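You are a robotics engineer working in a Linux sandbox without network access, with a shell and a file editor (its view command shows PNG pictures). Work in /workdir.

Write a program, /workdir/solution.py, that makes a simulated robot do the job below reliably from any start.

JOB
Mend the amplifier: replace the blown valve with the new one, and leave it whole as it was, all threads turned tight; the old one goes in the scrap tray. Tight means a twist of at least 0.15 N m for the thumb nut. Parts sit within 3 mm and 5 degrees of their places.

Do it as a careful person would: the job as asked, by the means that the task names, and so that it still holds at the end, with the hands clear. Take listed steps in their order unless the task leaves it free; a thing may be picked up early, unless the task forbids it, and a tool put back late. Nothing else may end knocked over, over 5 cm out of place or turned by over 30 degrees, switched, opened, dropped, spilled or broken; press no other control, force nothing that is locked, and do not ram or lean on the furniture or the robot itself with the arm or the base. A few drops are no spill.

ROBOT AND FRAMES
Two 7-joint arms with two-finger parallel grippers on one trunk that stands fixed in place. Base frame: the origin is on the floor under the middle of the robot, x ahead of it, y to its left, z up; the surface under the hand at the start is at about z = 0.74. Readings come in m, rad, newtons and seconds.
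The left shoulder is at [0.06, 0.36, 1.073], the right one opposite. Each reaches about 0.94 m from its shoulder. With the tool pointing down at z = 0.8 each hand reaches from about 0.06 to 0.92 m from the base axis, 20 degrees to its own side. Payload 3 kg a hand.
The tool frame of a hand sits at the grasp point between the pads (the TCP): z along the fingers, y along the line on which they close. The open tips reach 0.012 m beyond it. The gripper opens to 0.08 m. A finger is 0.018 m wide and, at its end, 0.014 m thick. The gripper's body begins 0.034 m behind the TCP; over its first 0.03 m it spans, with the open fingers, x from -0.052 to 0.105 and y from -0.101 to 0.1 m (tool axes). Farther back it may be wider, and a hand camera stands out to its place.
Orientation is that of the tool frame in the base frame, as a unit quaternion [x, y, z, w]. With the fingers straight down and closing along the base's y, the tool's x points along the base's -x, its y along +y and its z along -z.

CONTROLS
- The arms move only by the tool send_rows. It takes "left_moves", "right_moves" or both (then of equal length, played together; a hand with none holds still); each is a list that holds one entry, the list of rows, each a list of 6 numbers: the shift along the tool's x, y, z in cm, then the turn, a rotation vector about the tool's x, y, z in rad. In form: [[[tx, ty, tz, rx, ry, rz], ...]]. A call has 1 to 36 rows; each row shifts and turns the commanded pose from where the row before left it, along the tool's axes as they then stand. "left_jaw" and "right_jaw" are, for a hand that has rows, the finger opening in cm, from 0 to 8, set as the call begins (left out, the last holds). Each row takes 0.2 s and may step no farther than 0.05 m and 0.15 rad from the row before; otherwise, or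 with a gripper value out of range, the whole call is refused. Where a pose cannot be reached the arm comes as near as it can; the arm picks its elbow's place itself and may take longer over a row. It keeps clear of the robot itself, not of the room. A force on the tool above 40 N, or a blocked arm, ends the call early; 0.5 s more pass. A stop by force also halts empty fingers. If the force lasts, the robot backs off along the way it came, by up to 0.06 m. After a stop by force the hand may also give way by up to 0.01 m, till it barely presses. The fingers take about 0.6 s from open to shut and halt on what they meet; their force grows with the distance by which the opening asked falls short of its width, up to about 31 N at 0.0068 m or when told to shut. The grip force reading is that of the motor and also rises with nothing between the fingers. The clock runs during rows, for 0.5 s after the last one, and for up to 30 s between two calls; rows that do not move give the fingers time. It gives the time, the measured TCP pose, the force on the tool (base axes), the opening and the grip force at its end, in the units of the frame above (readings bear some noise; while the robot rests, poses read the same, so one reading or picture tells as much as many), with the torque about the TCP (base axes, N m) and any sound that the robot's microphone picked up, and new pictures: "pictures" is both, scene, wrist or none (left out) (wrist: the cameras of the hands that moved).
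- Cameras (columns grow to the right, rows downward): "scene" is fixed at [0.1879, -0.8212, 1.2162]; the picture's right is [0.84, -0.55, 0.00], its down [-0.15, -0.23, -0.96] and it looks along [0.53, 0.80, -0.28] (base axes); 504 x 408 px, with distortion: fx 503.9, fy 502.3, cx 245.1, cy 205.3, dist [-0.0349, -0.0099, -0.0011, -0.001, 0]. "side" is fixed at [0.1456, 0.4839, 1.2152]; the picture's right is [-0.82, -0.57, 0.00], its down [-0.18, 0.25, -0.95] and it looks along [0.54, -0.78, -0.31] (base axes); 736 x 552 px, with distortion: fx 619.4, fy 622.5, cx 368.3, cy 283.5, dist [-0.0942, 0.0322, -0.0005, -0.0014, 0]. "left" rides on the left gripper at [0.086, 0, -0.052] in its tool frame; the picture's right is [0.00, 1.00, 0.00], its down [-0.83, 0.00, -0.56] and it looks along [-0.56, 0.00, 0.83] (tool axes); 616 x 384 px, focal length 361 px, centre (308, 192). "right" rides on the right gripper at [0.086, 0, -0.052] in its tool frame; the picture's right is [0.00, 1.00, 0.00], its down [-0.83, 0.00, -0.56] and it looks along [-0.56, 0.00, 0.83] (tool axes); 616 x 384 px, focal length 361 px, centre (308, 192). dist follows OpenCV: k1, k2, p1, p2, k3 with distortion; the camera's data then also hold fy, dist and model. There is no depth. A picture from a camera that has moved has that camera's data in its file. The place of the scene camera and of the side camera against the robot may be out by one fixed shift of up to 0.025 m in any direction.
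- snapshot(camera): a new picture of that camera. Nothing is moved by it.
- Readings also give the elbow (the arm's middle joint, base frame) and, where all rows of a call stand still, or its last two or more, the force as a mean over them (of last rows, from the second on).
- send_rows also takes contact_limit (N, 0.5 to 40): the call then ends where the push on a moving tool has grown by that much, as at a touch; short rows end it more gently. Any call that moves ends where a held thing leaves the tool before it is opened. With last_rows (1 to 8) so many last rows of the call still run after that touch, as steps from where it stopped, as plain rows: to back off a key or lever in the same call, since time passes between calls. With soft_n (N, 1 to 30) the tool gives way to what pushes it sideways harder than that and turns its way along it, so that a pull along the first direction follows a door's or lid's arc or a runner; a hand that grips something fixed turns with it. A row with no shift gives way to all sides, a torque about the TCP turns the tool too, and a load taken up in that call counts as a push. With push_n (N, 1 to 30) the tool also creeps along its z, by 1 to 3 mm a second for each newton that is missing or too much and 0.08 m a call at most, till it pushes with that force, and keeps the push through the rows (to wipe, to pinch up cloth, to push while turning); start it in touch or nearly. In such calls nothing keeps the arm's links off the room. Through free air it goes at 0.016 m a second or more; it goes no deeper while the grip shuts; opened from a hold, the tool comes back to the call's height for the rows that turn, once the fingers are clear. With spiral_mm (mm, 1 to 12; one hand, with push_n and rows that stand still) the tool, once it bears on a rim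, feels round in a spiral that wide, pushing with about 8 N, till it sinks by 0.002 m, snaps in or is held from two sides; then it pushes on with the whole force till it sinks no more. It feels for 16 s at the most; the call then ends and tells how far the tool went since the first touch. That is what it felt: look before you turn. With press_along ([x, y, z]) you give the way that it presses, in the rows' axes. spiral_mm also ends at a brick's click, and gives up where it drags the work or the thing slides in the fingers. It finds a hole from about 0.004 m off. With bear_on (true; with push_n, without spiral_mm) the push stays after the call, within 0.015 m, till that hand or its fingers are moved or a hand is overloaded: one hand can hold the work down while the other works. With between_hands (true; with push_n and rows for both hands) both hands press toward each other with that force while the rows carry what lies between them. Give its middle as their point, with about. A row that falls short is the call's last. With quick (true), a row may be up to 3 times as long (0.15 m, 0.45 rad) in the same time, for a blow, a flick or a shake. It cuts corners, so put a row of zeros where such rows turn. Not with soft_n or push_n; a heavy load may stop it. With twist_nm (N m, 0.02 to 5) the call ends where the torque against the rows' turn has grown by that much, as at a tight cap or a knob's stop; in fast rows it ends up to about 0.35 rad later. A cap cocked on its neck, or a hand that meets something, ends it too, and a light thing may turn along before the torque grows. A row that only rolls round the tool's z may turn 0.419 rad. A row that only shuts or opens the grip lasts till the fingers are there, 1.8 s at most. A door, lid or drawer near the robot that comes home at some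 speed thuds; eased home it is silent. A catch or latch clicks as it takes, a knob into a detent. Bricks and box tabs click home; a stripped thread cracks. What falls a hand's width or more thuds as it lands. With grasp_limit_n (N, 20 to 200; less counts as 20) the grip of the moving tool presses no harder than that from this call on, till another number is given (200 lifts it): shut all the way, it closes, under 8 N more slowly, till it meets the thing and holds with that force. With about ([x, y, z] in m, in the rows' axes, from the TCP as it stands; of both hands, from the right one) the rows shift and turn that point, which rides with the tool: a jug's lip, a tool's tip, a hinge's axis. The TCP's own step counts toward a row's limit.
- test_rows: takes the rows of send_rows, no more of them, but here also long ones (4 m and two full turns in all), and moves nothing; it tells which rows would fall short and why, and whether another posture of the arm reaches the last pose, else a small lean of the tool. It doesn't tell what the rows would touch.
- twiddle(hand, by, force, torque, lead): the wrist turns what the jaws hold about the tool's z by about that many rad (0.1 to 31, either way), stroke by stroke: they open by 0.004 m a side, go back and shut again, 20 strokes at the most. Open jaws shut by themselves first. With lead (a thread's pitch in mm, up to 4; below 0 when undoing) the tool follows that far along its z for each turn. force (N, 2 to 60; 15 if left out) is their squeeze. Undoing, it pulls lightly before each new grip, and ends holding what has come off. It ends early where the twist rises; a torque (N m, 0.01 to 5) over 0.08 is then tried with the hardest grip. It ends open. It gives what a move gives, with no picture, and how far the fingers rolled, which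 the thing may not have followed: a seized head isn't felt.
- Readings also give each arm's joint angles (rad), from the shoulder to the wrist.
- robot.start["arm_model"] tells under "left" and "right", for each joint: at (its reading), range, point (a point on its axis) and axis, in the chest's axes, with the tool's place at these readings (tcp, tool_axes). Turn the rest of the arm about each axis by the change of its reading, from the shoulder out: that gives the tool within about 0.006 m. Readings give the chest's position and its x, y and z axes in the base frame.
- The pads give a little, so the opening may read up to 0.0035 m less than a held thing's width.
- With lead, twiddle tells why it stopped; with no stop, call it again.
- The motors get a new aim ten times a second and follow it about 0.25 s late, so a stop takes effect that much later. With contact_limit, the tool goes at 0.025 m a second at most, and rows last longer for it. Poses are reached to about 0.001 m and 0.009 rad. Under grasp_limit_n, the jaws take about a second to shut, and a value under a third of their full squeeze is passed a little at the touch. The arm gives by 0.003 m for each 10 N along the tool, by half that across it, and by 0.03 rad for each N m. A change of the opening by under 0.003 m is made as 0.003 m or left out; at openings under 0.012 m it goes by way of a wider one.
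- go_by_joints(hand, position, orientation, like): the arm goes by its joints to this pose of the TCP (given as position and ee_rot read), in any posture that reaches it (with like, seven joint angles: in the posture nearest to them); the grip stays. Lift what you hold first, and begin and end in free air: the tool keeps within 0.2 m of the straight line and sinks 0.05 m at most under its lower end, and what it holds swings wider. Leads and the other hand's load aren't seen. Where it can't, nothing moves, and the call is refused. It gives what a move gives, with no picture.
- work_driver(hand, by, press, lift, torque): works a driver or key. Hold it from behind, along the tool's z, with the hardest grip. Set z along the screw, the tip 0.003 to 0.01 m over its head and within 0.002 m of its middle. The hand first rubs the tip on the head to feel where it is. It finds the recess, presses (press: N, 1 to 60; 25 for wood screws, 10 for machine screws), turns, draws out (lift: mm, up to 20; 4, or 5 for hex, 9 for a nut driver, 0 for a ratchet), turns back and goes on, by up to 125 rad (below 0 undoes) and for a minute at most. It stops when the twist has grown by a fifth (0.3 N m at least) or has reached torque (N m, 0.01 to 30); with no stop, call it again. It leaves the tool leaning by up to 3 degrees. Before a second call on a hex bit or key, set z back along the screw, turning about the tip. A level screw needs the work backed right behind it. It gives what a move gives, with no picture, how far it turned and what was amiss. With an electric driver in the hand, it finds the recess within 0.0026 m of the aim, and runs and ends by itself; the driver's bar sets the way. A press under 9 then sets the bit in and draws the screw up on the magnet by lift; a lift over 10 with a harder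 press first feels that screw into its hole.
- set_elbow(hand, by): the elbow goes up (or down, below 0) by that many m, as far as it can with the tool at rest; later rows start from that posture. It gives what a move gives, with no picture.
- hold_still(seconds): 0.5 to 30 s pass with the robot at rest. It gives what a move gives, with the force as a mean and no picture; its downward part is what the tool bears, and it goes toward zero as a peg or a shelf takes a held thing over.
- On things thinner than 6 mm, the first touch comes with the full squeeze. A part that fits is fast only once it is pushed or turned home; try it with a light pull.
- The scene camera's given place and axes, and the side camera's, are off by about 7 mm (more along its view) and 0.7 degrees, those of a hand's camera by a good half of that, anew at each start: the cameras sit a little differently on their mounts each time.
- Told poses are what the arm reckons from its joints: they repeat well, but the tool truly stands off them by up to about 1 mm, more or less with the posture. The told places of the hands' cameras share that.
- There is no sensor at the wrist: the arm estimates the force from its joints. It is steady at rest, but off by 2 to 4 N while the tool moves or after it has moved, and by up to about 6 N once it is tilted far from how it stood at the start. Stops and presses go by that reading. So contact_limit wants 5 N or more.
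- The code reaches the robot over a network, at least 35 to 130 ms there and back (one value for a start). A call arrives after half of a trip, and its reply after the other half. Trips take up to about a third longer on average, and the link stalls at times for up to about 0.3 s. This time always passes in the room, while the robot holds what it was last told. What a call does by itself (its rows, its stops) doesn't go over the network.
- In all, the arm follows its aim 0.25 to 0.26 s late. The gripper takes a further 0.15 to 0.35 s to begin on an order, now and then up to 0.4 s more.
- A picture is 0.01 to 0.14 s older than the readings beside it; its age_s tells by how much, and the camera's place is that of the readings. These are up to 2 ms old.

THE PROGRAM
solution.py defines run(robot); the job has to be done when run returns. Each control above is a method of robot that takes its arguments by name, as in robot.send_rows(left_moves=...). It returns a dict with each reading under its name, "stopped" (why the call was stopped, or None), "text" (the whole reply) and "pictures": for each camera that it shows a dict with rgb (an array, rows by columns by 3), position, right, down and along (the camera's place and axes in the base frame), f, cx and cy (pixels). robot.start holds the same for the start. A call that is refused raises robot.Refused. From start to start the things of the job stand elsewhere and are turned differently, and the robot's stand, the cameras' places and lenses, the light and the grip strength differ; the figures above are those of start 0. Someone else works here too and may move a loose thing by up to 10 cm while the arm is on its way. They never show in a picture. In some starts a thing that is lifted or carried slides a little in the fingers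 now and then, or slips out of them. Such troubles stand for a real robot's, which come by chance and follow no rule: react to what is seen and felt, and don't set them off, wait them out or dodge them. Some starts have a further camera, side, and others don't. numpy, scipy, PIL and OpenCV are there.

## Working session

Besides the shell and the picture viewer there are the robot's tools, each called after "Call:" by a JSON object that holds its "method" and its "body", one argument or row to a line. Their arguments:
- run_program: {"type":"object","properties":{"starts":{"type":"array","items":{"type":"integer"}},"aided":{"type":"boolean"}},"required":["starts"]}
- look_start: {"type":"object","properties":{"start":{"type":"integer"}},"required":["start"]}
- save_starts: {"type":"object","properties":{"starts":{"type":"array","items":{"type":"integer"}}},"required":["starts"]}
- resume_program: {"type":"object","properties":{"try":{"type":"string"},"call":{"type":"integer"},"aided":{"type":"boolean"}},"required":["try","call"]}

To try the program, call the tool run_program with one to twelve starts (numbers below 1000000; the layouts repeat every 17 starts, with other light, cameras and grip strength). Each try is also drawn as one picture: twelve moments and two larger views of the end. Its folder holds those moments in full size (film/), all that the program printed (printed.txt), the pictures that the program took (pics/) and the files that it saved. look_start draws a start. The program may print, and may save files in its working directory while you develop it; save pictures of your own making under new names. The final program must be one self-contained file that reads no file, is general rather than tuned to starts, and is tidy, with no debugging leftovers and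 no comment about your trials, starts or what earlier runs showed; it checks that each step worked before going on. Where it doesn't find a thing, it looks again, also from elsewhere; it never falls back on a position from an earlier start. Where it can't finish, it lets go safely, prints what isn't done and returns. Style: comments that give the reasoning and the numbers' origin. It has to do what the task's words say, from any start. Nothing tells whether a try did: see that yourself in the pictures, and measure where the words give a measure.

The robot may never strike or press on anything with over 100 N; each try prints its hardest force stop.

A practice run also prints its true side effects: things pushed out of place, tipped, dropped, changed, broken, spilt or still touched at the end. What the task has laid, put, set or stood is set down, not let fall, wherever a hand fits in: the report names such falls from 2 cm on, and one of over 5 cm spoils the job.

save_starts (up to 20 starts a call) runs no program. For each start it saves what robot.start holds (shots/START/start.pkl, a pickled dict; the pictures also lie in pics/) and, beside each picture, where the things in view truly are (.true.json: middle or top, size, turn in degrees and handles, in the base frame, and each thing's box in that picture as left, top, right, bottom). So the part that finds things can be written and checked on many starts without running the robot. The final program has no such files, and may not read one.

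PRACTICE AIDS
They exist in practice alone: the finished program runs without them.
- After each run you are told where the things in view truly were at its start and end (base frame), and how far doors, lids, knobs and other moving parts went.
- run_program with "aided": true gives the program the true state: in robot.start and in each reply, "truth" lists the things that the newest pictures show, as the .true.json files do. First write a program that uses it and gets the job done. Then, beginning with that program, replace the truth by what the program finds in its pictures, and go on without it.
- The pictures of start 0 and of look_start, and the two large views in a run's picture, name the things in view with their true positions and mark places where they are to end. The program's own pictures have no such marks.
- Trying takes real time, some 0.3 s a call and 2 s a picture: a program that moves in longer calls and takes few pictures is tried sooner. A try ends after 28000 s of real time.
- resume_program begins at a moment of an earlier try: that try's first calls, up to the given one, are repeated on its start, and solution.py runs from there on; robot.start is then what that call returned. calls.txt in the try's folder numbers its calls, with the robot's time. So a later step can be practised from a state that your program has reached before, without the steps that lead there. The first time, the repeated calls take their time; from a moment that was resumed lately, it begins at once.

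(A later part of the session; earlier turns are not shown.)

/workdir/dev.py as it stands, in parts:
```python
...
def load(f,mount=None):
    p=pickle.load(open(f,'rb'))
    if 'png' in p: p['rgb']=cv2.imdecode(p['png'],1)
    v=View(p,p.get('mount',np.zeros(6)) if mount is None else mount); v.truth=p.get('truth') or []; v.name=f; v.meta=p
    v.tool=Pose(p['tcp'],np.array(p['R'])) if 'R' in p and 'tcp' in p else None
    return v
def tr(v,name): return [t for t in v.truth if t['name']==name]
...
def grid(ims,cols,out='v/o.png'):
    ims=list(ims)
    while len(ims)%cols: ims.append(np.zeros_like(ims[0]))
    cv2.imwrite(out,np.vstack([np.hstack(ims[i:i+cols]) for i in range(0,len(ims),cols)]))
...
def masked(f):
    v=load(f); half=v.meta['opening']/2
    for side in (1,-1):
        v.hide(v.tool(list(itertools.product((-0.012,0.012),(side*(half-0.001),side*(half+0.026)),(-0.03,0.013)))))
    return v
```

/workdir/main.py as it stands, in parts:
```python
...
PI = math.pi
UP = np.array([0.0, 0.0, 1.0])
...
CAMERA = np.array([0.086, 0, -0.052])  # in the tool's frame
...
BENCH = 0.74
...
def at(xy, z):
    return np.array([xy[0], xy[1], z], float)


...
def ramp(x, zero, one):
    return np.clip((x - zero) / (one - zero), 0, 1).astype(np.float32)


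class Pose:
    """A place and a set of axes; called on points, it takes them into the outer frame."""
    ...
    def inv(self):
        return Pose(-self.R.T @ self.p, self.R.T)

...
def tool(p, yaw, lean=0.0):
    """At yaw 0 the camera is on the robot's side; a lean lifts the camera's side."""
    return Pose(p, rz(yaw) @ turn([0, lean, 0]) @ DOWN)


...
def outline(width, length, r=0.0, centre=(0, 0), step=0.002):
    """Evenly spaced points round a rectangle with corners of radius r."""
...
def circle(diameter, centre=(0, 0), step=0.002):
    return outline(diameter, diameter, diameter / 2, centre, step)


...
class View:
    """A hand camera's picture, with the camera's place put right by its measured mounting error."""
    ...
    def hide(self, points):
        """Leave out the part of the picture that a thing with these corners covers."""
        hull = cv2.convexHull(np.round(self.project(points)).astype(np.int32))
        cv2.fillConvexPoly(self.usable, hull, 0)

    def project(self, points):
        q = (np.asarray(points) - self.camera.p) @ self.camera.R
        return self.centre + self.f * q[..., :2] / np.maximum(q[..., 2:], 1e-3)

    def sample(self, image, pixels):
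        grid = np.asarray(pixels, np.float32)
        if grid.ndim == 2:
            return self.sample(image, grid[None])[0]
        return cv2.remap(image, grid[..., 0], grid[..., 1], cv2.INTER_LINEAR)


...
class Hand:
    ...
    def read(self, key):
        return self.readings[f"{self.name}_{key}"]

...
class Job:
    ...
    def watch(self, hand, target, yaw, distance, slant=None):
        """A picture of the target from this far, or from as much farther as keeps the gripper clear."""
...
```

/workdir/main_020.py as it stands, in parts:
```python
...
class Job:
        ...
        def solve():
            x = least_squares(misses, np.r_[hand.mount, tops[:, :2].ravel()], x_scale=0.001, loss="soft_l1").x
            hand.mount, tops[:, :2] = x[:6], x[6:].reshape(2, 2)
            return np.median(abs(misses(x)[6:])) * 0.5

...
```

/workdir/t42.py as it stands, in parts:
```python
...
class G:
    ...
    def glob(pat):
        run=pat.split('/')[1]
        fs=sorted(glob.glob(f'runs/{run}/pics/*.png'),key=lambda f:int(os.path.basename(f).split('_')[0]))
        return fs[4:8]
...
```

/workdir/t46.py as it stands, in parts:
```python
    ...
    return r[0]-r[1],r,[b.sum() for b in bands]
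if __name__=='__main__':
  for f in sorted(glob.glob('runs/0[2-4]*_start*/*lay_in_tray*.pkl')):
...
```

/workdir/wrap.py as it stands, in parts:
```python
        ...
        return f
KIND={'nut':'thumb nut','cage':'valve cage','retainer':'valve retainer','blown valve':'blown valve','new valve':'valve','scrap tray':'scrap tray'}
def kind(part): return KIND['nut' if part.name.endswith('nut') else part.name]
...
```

View /workdir/v/o.png

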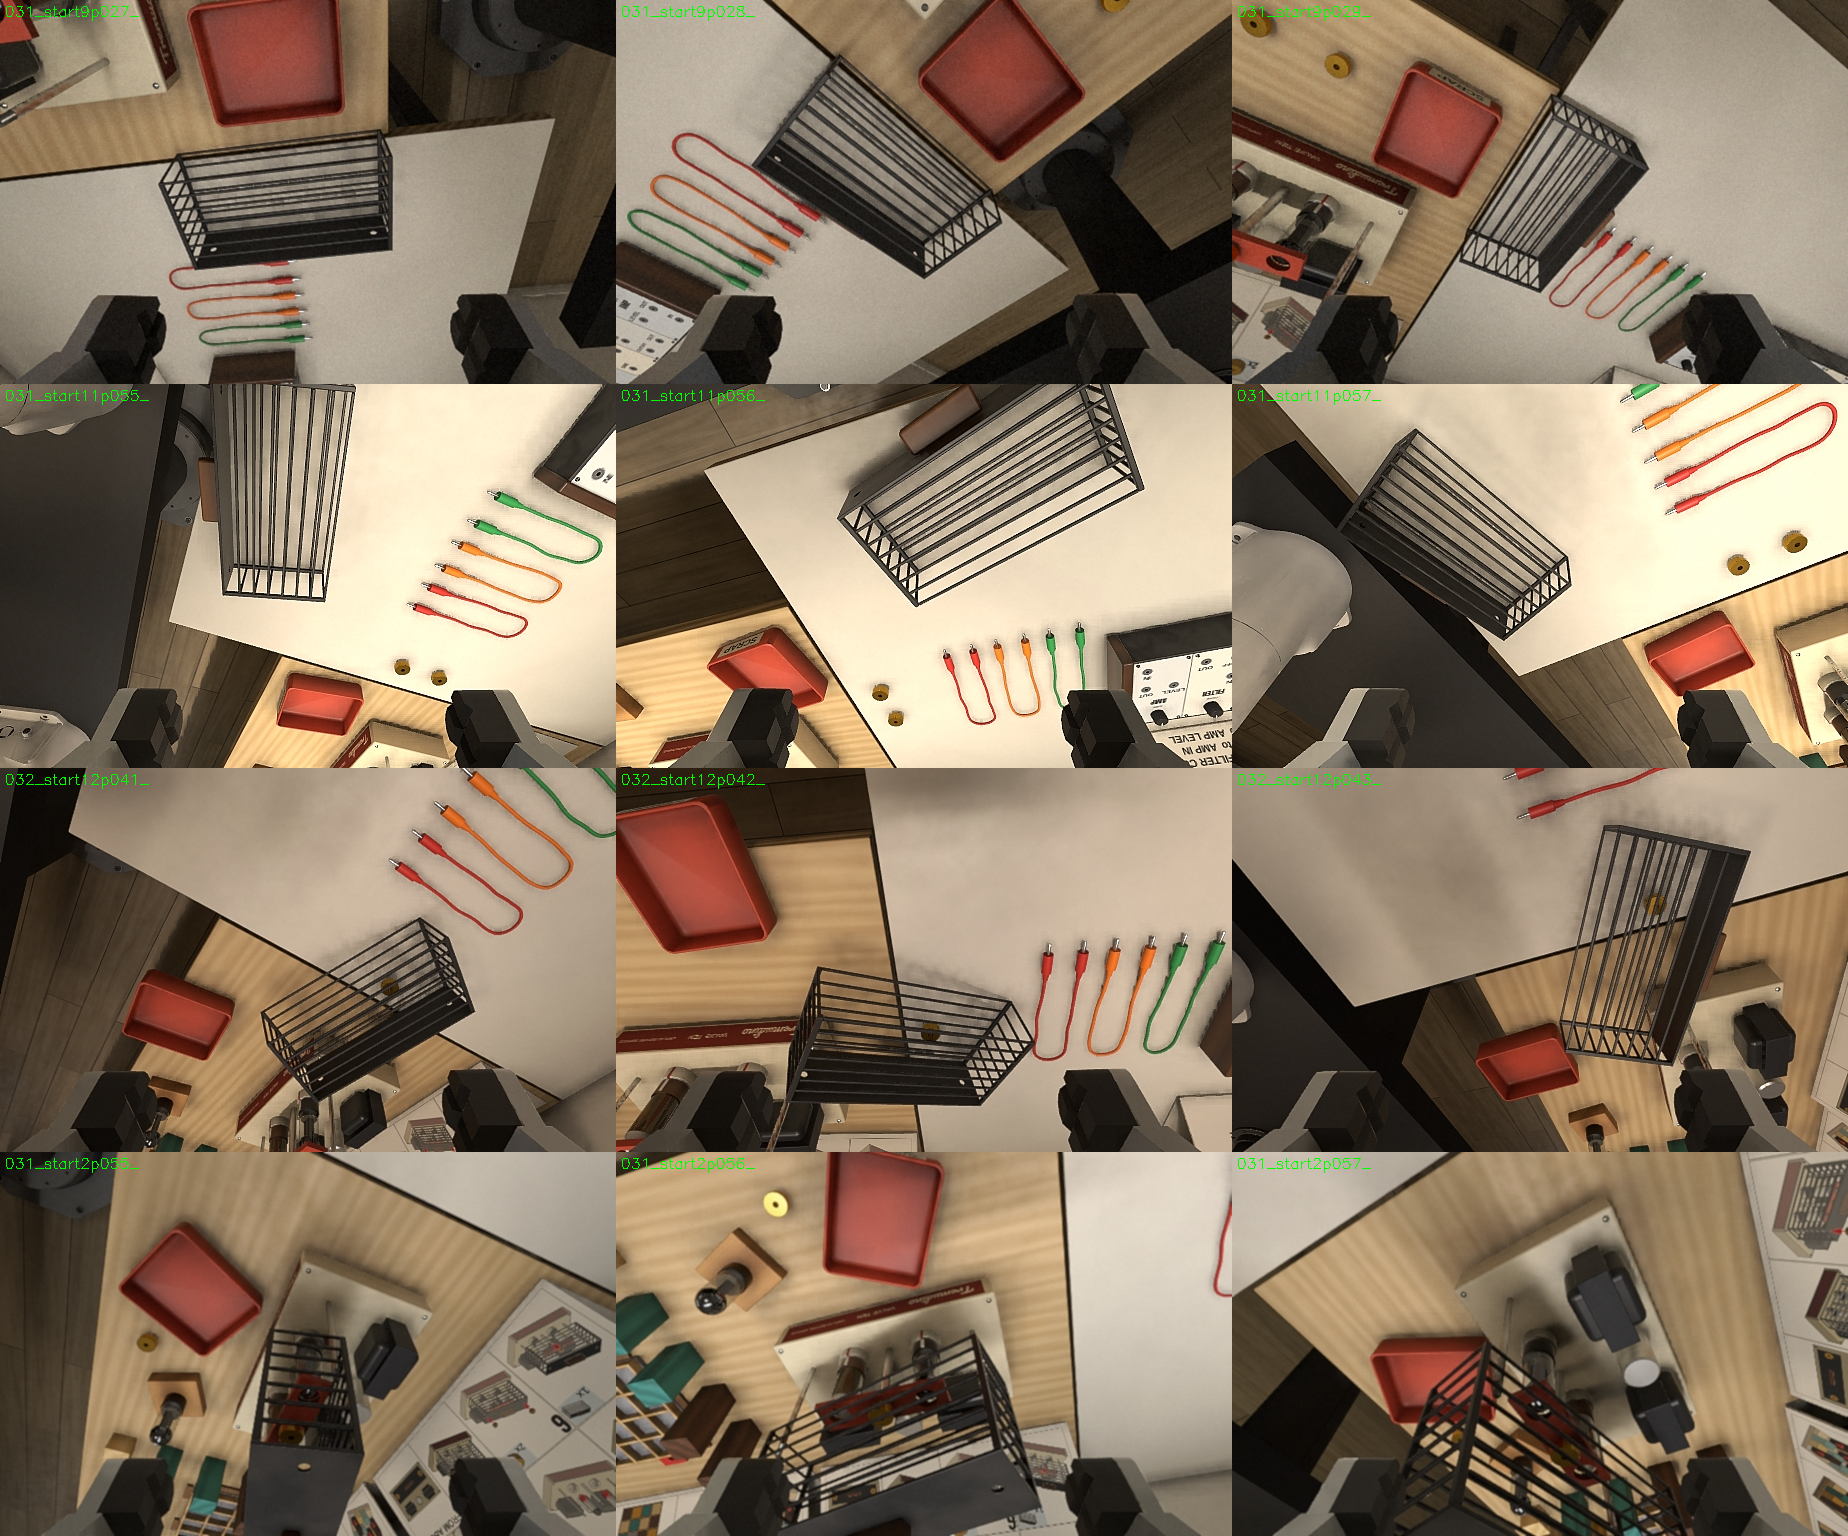

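```bash
cd /workdir; grep -h "set_down>lower\|put_aside>set_down>carry>travel>move" runs/030_start10[0-3]/log.txt | sed -n 1,24p | sed 's/q=[^ ]* //' | cut -c1-220; python - <<'E'
from dev import *
v=load('runs/031_start11/p056_left_views-watch.pkl'); v2=load('runs/031_start11/p055_left_views-watch.pkl')
c=np.array([0.293,0.297,0.773]); a=math.radians(-73)
L=np.array([math.cos(a),math.sin(a),0]); Z=np.cross(UP,L); 
if Z[0]>0: Z=-Z
P=Pose(c-0.0745*Z,np.stack([np.cross(L,Z),L,Z],1)); print(P.R)
ims=[]
s=np.sign(P.R[2,0])
for w in (v,v2):
    y,z=np.meshgrid(np.arange(-0.13,0.13,0.00025),np.arange(-0.01,0.16,0.00025))
    im=w.sample(w.rgb,w.project(P(np.stack([0*y+s*0.032,y,z],-1)))).astype(np.uint8)[:,:,::-1].copy()
    for k in range(0,16): cv2.putText(im,f'-{k*10}',(0,int((k*0.01+0.01)/0.00025)+4),0,0.45,(0,0,255),1)
    ims.append(im)
    row=w.sample(w.light,w.project(P(np.stack([0*y+s*0.032,y,z],-1))))[:,300:700].mean(1)
    d=row<120; e=np.flatnonzero(np.diff(d.astype(int))); print((z[e,0]*1e3).round(1))
grid(ims,2)
E
```

```text
#180 t=283 r attempt>put_aside>set_down>carry>travel>move  p=[0.52, 0.0097, 0.9731] yaw=1.588 q7=-0.85 el=1.36 F=[1.9, 0.7, -0.9] Tz=0.09 o=0.0234 g=43.2 
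#182 t=292 r attempt>put_aside>set_down>carry>travel>move  p=[0.5194, 0.0114, 0.784] yaw=1.568 q7=-0.76 el=1.29 F=[1.3, 1.4, 0.2] Tz=0.11 o=0.0234 g=43.2 
#185 t=296 r attempt>put_aside>set_down>lower contact_limit=6 p=[0.52, 0.0115, 0.7547] yaw=1.568 q7=-0.75 el=1.27 F=[0.3, 2.0, -0.7] Tz=0.14 o=0.0234 g=42.6 stopped in row 11 (right hand): touch
#261 t=415 l attempt>put_aside>set_down>carry>travel>move  p=[0.4898, 0.4904, 0.9738] yaw=-0.518 q7=-0.78 el=1.40 F=[1.1, -2.8, 0.0] Tz=-0.01 o=0.0234 g=43.3 
#263 t=424 l attempt>put_aside>set_down>carry>travel>move  p=[0.49, 0.4914, 0.7848] yaw=-0.526 q7=-0.94 el=1.34 F=[0.1, -0.9, 0.0] Tz=-0.02 o=0.0234 g=43.0 
#266 t=428 l attempt>put_aside>set_down>lower contact_limit=6 p=[0.4904, 0.4913, 0.7546] yaw=-0.528 q7=-0.94 el=1.32 F=[1.2, 1.4, 1.3] Tz=0.02 o=0.0234 g=43.7 stopped in row 12 (left hand): touch
#286 t=450 l attempt>put_aside>set_down>carry>travel>move  p=[0.7098, 0.3605, 1.101] yaw=-0.002 q7=-0.07 el=1.35 F=[1.4, -1.8, -2.5] Tz=-0.05 o=0.0141 g=43.3 
#288 t=459 l attempt>put_aside>set_down>carry>travel>move  p=[0.7104, 0.3601, 0.9108] yaw=0.004 q7=-0.10 el=1.31 F=[1.0, -0.4, -3.4] Tz=0.07 o=0.0141 g=43.0 
#291 t=463 l attempt>put_aside>set_down>lower contact_limit=6 p=[0.7103, 0.3599, 0.8803] yaw=0.004 q7=-0.12 el=1.30 F=[0.8, 0.6, -2.4] Tz=-0.11 o=0.0141 g=43.2 stopped in row 12 (left hand): touch
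#365 t=576 l attempt>put_aside>set_down>carry>travel>move  p=[0.4301, 0.4794, 0.9737] yaw=-0.524 q7=-0.54 el=1.39 F=[1.5, -1.6, -1.1] Tz=0.02 o=0.0234 g=42.8 
#367 t=585 l attempt>put_aside>set_down>carry>travel>move  p=[0.4292, 0.479, 0.7837] yaw=-0.522 q7=-1.35 el=1.35 F=[0.7, -0.3, -1.8] Tz=-0.08 o=0.0234 g=42.9 
#370 t=589 l attempt>put_aside>set_down>lower contact_limit=6 p=[0.4294, 0.4795, 0.7543] yaw=-0.522 q7=-1.48 el=1.33 F=[0.9, 0.9, 0.6] Tz=0.0 o=0.0234 g=43.0 stopped in row 11 (left hand): touch
#392 t=614 l attempt>put_aside>set_down>carry>travel>move  p=[0.4997, 0.378, 0.9729] yaw=-0.788 q7=-0.79 el=1.40 F=[0.7, -0.4, -0.7] Tz=0.06 o=0.0336 g=43.0 
#394 t=624 l attempt>put_aside>set_down>carry>travel>move  p=[0.4998, 0.3798, 0.7825] yaw=-0.780 q7=-0.95 el=1.34 F=[0.5, -1.3, -0.8] Tz=0.08 o=0.0336 g=42.9 
#397 t=628 l attempt>put_aside>set_down>lower contact_limit=6 p=[0.5004, 0.3796, 0.7527] yaw=-0.788 q7=-1.01 el=1.32 F=[-0.2, 0.2, 0.2] Tz=0.07 o=0.0336 g=43.1 stopped in row 12 (left hand): touch
#581 t=893 l attempt>set_down>lower contact_limit=6 p=[0.501, 0.381, 0.7548] yaw=-0.790 q7=-0.92 el=1.33 F=[1.0, 0.3, 0.6] Tz=0.0 o=0.0333 g=42.9 stopped in row 8 (left hand): touch
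#582 t=894 l attempt>set_down>lower  p=[0.5002, 0.3811, 0.7562] yaw=-0.789 q7=-0.92 el=1.33 F=[1.6, -0.1, -0.4] Tz=0.03 o=0.0333 g=43.1 
#583 t=896 l attempt>set_down>lower contact_limit=6 p=[0.5011, 0.3811, 0.7545] yaw=-0.790 q7=-0.92 el=1.33 F=[0.1, 0.2, 0.6] Tz=0.0 o=0.0333 g=42.9 stopped in row 4 (left hand): touch
#584 t=897 l attempt>set_down>lower  p=[0.5001, 0.3812, 0.7566] yaw=-0.790 q7=-0.92 el=1.33 F=[1.1, 0.7, -1.0] Tz=-0.06 o=0.0333 g=42.5 
#135 t=213 r attempt>put_aside>set_down>carry>travel>move  p=[0.5, -0.3001, 0.9742] yaw=1.582 q7=-1.50 el=1.40 F=[0.9, -0.4, 0.2] Tz=0.0 o=0.0237 g=29.0 
#137 t=222 r attempt>put_aside>set_down>carry>travel>move  p=[0.5001, -0.3005, 0.7841] yaw=1.572 q7=-1.28 el=1.34 F=[-0.6, 0.1, 1.1] Tz=0.05 o=0.0237 g=28.8 
#140 t=226 r attempt>put_aside>set_down>lower contact_limit=6 p=[0.5011, -0.2999, 0.7543] yaw=1.572 q7=-1.26 el=1.32 F=[-0.1, -0.8, -0.2] Tz=0.03 o=0.0237 g=29.1 stopped in row 11 (right hand): touch
#212 t=338 r attempt>put_aside>set_down>carry>travel>move  p=[0.6003, 0.0403, 0.9741] yaw=1.576 q7=-0.76 el=1.31 F=[-1.1, -2.0, -0.3] Tz=0.06 o=0.0237 g=28.5 
#214 t=347 r attempt>put_aside>set_down>carry>travel>move  p=[0.5996, 0.041, 0.7838] yaw=1.571 q7=-0.67 el=1.23 F=[-1.3, 0.7, -0.1] Tz=0.09 o=0.0237 g=29.6 
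[[ 0.    0.29 -0.96]
 [-0.   -0.96 -0.29]
 [-1.    0.    0.  ]]
[  1.3   4.3  18.3  21.3  35.5  38.5  49.8  55.5  63.8  66.5  69.3  72.5  78.   80.5  86.5  89.5  92.   94.5 103.8 108.8 119.8]
[  2.    3.5   8.3  10.   18.8  24.5  35.8  39.3  51.3  55.3  65.8  68.3  69.3  72.3  79.8  83.   86.3  90.   94.   97.8 102.8 107.8 109.5]
```

View /workdir/v/o.png

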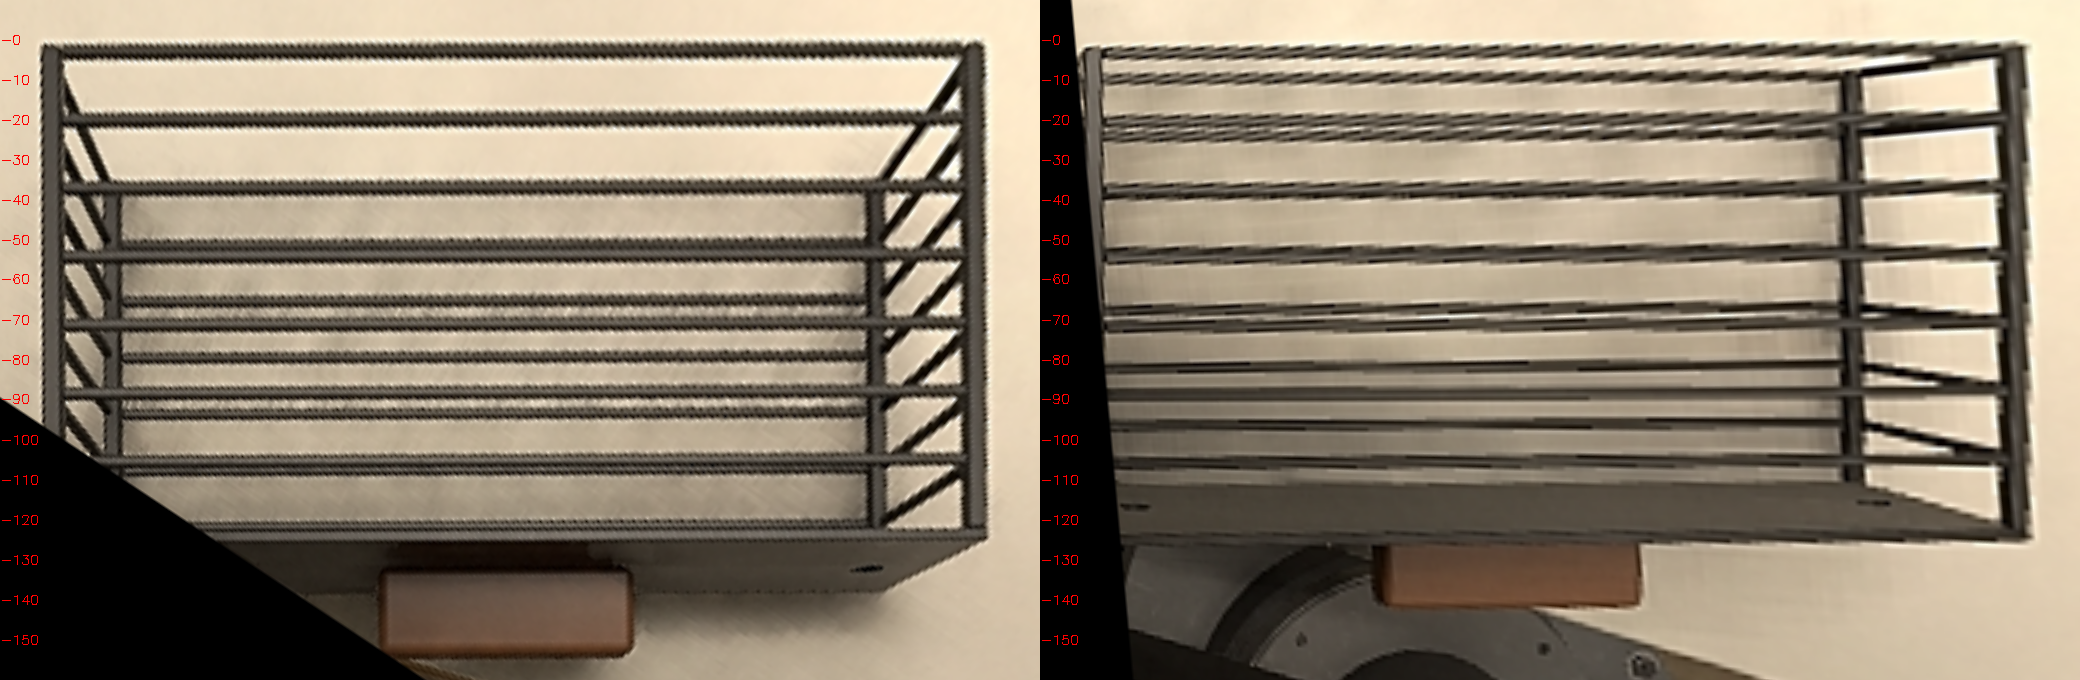

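```bash
cd /workdir; cat > t47.py <<'E'
from dev import *
import re,json,os,time
def unaided(run,names):
    out=[]
    for n in names:
        f=f'runs/{run}/pics/{n}.png'; p=json.load(open(f[:-4]+'.json')); p['rgb']=cv2.imread(f)[:,:,::-1]
        v=View(p,np.zeros(6)); v.truth=[]
        cam=Pose(CAMERA,np.array([[0,1,0],[-0.83,0,-0.5577],[-0.5577,0,0.83]]).T); v.tool=v.told@cam.inv(); half=0.04
        for side in (1,-1): v.hide(v.tool(list(itertools.product((-0.012,0.012),(side*(half-0.001),side*(half+0.026)),(-0.03,0.013)))))
        out.append(v)
    return out
def aim(views):
    "the point that the views look at"
    A=sum(np.eye(3)-np.outer(v.camera.R[:,2],v.camera.R[:,2]) for v in views); b=sum((np.eye(3)-np.outer(v.camera.R[:,2],v.camera.R[:,2]))@v.camera.p for v in views)
    return np.linalg.solve(A,b)
def cage_sets():
    for f in sorted(glob.glob('runs/0[23]*_start*/log.txt')):
        L=open(f).read(); r=f.split('/')[1]
        for m in re.finditer('TROUBLE the cage slipped',L):
            fs=re.findall(r'PIC (\S+)',L[m.end():])[:6]
            if not all(os.path.exists(f'runs/{r}/{x}') for x in fs) or len(fs)<3: continue
            yield r,[masked(f'runs/{r}/{x}') for x in fs[:3]]
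            if r in('031_start9','031_start11','032_start12') and len(fs)==6 and all('watch' in x for x in fs): yield r+'b',[masked(f'runs/{r}/{x}') for x in fs[3:]]
    yield '222',unaided('046_start222',['349_left','352_left','355_left'])
    yield '222b',unaided('046_start222',['359_left','362_left','365_left'])
if __name__=='__main__':
    S=list(cage_sets())
    for r,vs in S: print(r,aim(vs),[(t['centre'],t['yaw'],t['tilt']) for t in tr(vs[0],'valve cage')])
    v=S[[r for r,_ in S].index('031_start11')][1][1]
    c=np.array([0.293,0.297,0.773]); a=math.radians(-73)
    L=np.array([math.cos(a),math.sin(a),0]); Z=np.cross(UP,L); Z*=-np.sign(Z[0]); P=Pose(c-0.0745*Z,np.stack([np.cross(L,Z),L,Z],1))
    y=np.arange(-0.05,0.05,0.0005); im=v.sample(v.rgb,v.project(P(np.stack([0*y,y,0*y+0.149],-1)))); print(np.c_[y*1e3,im][np.r_[20:42,158:180]].astype(int).T)
E
python t47.py
```

```text
021_start1 [0.66 0.01 0.79] [([0.657, 0.005, 0.864], -90.0, 0)]
026_start1 [0.65 0.01 0.79] [([0.656, 0.006, 0.864], -90.0, 0)]
026_start9 [0.5  0.28 0.82] [([0.514, 0.279, 0.814], -4.0, 0)]
030_start107 [0.66 0.01 0.8 ] [([0.656, 0.006, 0.864], -91.0, 0)]
031_start10 [0.66 0.31 0.81] [([0.742, 0.328, 0.814], 5.0, 0)]
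031_start11 [0.37 0.23 0.79] [([0.293, 0.297, 0.773], -73.0, 90)]
031_start11b [0.37 0.23 0.8 ] [([0.293, 0.297, 0.773], -73.0, 90)]
031_start2 [0.71 0.1  0.79] [([0.706, 0.055, 0.962], -75.0, 0)]
031_start7 [0.38 0.27 0.8 ] [([0.379, 0.315, 0.814], -98.0, 0)]
031_start9 [0.6  0.06 0.8 ] [([0.628, 0.097, 0.773], -180.0, 90)]
032_start12 [0.51 0.27 0.8 ] [([0.625, 0.242, 0.801], -119.0, 90)]
032_start12b [0.51 0.27 0.8 ] [([0.625, 0.242, 0.801], -119.0, 90)]
032_start7 [ 0.65 -0.15  0.79] [([0.655, -0.144, 0.864], -90.0, 0)]
032_start8 [0.56 0.13 0.8 ] [([0.561, 0.129, 0.814], -180.0, 0)]
222 [0.44 0.49 0.8 ] []
222b [0.44 0.49 0.8 ] []
[[-39 -39 -38 -38 -37 -37 -36 -36 -35 -35 -34 -34 -33 -33 -32 -32 -31 -31 -30 -30 -29 -29  29  29  30  30  31  31  32  32  33  33  34  34  35  35  36  36  37  37  38  38  39  39]
 [  0   0   0   0   0   0   0   0   0   0   0   0   0  20  38  51  48  49  48  41  43  44  54  53  44  48  35  61 128 175 163 178 171 164 165 166 166 168 168 168 168 168 168 167]
 [  0   0   0   0   0   0   0   0   0   0   0   0   0  11  22  32  28  28  28  22  24  25  36  36  27  31  17  43 112 160 149 164 157 150 151 151 152 153 153 153 153 154 154 154]
 [  0   0   0   0   0   0   0   0   0   0   0   0   0   5  12  19  15  15  13   7   9   9  21  21  12  16   2  29  95 141 128 142 135 127 129 129 129 131 132 132 132 132 132 131]]
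```

```bash
cd /workdir; cat > t48.py <<'E'
from t47 import *
import pickle
from scipy.optimize import differential_evolution
MID=np.array([0,0,0.0625])
def lifted(xy,zs): return np.array([at(p,z) for z in zs for p in xy])
BARS=np.vstack([lifted(outline(0.063,0.233,step=0.03),0.003+0.017*np.arange(7)),lifted(list(itertools.product((-0.0305,0.0305),(-0.1155,0.1155))),0.0115+0.017*np.arange(7))])
PLATE=lifted(list(itertools.product((-0.027,0,0.027),np.linspace(-0.112,0.112,10))),[0.1235])
def maps(v):
    g=np.log(v.rgb.max(2)+10)
    thin=ramp(cv2.morphologyEx(g,cv2.MORPH_BLACKHAT,np.ones((9,9))),0.1,0.6)
    closed=cv2.morphologyEx(v.light,cv2.MORPH_CLOSE,np.ones((7,7)))
    dark=ramp(closed,120,80)*ramp(v.rg+v.gb,0.7,0.5)
    return thin*v.usable,dark*v.usable
def Rs(x): return Rotation.from_euler('ZXY',x[:,3:]).as_matrix()
def score(views,M,x):
    R=Rs(x); s=0
    for pts,k,w in ((BARS,0,1),(PLATE,1,0.3)):
        P=x[:,None,:3]+(pts-MID)@R.transpose(0,2,1)
        s=s+w*np.mean([v.sample(m[k],v.project(P)) for v,m in zip(views,M)],(0,2))
    return s
def blurred(M,s): return [[cv2.GaussianBlur(a,(0,0),s) for a in m] for m in M]
def true_x(vs):
    t=tr(vs[0],'valve cage')
    return t and (t[0]['centre'],t[0]['yaw'],t[0]['tilt'])
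def find(views,centre,radius,seed=0):
    rng=np.random.default_rng(seed); M=[maps(v) for v in views]
    low=np.r_[centre[:2]-radius,BENCH+0.03,-PI,-0.35,-0.3]; high=np.r_[centre[:2]+radius,BENCH+0.24,PI,0.35,2.0]
    x=rng.uniform(low,high,(20000,6)); step=np.array([0.02,0.02,0.02,0.2,0.1,0.3])
    for k in range(14):
        sc=0.8**k
        s=score(views,blurred(M,max(8*sc,0.8)),x); keep=x[np.argsort(-s)[:300]]
        x=np.vstack([keep,np.repeat(keep,9,0)+rng.normal(size=(2700,6))*step*sc*(rng.random((2700,6))<0.6)])
    return keep[0],s.max()
def pose_of(x):
    R=Rs(x[None])[0]; return Pose(x[:3]-R@MID,R)
def draw(v,P):
    im=v.rgb[:,:,::-1].astype(np.uint8).copy()
    for q in v.project(P(BARS)): cv2.circle(im,tuple(np.round(q).astype(int)),1,(0,255,0),-1)
    for q in v.project(P(PLATE)): cv2.circle(im,tuple(np.round(q).astype(int)),2,(0,0,255),-1)
    return im
if __name__=='__main__':
    ims=[]
    for r,vs in cage_sets():
        t=time.time(); x,s=find(vs,aim(vs),0.15); P=pose_of(x)
        print(r,round(s,2),P((0,0,0.0745)).round(3).tolist(),np.degrees(x[3:]).round(),true_x(vs),round(time.time()-t,1),flush=True)
        ims.append(cv2.resize(draw(vs[0],P),(462,288),interpolation=cv2.INTER_AREA))
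    grid(ims,4)
E
python t48.py
```

```text
021_start1 0.61 [0.673, -0.008, 0.762] [ -5. -11. 155.] ([0.657, 0.005, 0.864], -90.0, 0) 1.7
026_start1 0.62 [0.677, -0.013, 0.761] [  0.  -0. 153.] ([0.656, 0.006, 0.864], -90.0, 0) 1.5
026_start9 0.77 [0.52, 0.312, 0.675] [ 83.  -5. -28.] ([0.514, 0.279, 0.814], -4.0, 0) 1.6
030_start107 0.66 [0.677, -0.022, 0.758] [ -2.  -3. 154.] ([0.656, 0.006, 0.864], -91.0, 0) 1.5
031_start10 0.57 [0.743, 0.31, 0.706] [-100.  -31.  -28.] ([0.742, 0.328, 0.814], 5.0, 0) 1.6
031_start11 1.03 [0.292, 0.299, 0.774] [-163.    0.   90.] ([0.293, 0.297, 0.773], -73.0, 90) 1.4
031_start11b 1.05 [0.292, 0.299, 0.773] [-163.    0.   90.] ([0.293, 0.297, 0.773], -73.0, 90) 1.6
031_start2 0.56 [0.723, 0.05, 0.873] [ 15.  -0. 149.] ([0.706, 0.055, 0.962], -75.0, 0) 1.7
031_start7 0.67 [0.38, 0.316, 0.813] [-189.    2.   -0.] ([0.379, 0.315, 0.814], -98.0, 0) 1.5
031_start9 1.08 [0.628, 0.095, 0.773] [90. -0. 90.] ([0.628, 0.097, 0.773], -180.0, 90) 1.7
032_start12 1.06 [0.624, 0.24, 0.802] [-28. -13.  90.] ([0.625, 0.242, 0.801], -119.0, 90) 1.7
032_start12b 1.06 [0.624, 0.24, 0.801] [-28. -14.  90.] ([0.625, 0.242, 0.801], -119.0, 90) 1.6
032_start7 0.67 [0.668, -0.134, 0.795] [  0.   0. 166.] ([0.655, -0.144, 0.864], -90.0, 0) 1.4
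032_start8 0.77 [0.558, 0.139, 0.726] [ 93.   6. -25.] ([0.561, 0.129, 0.814], -180.0, 0) 1.6
222 0.9 [0.516, 0.397, 0.78] [26. -2. 86.] [] 1.4
222b 0.9 [0.515, 0.398, 0.78] [26. -2. 85.] [] 1.4
```

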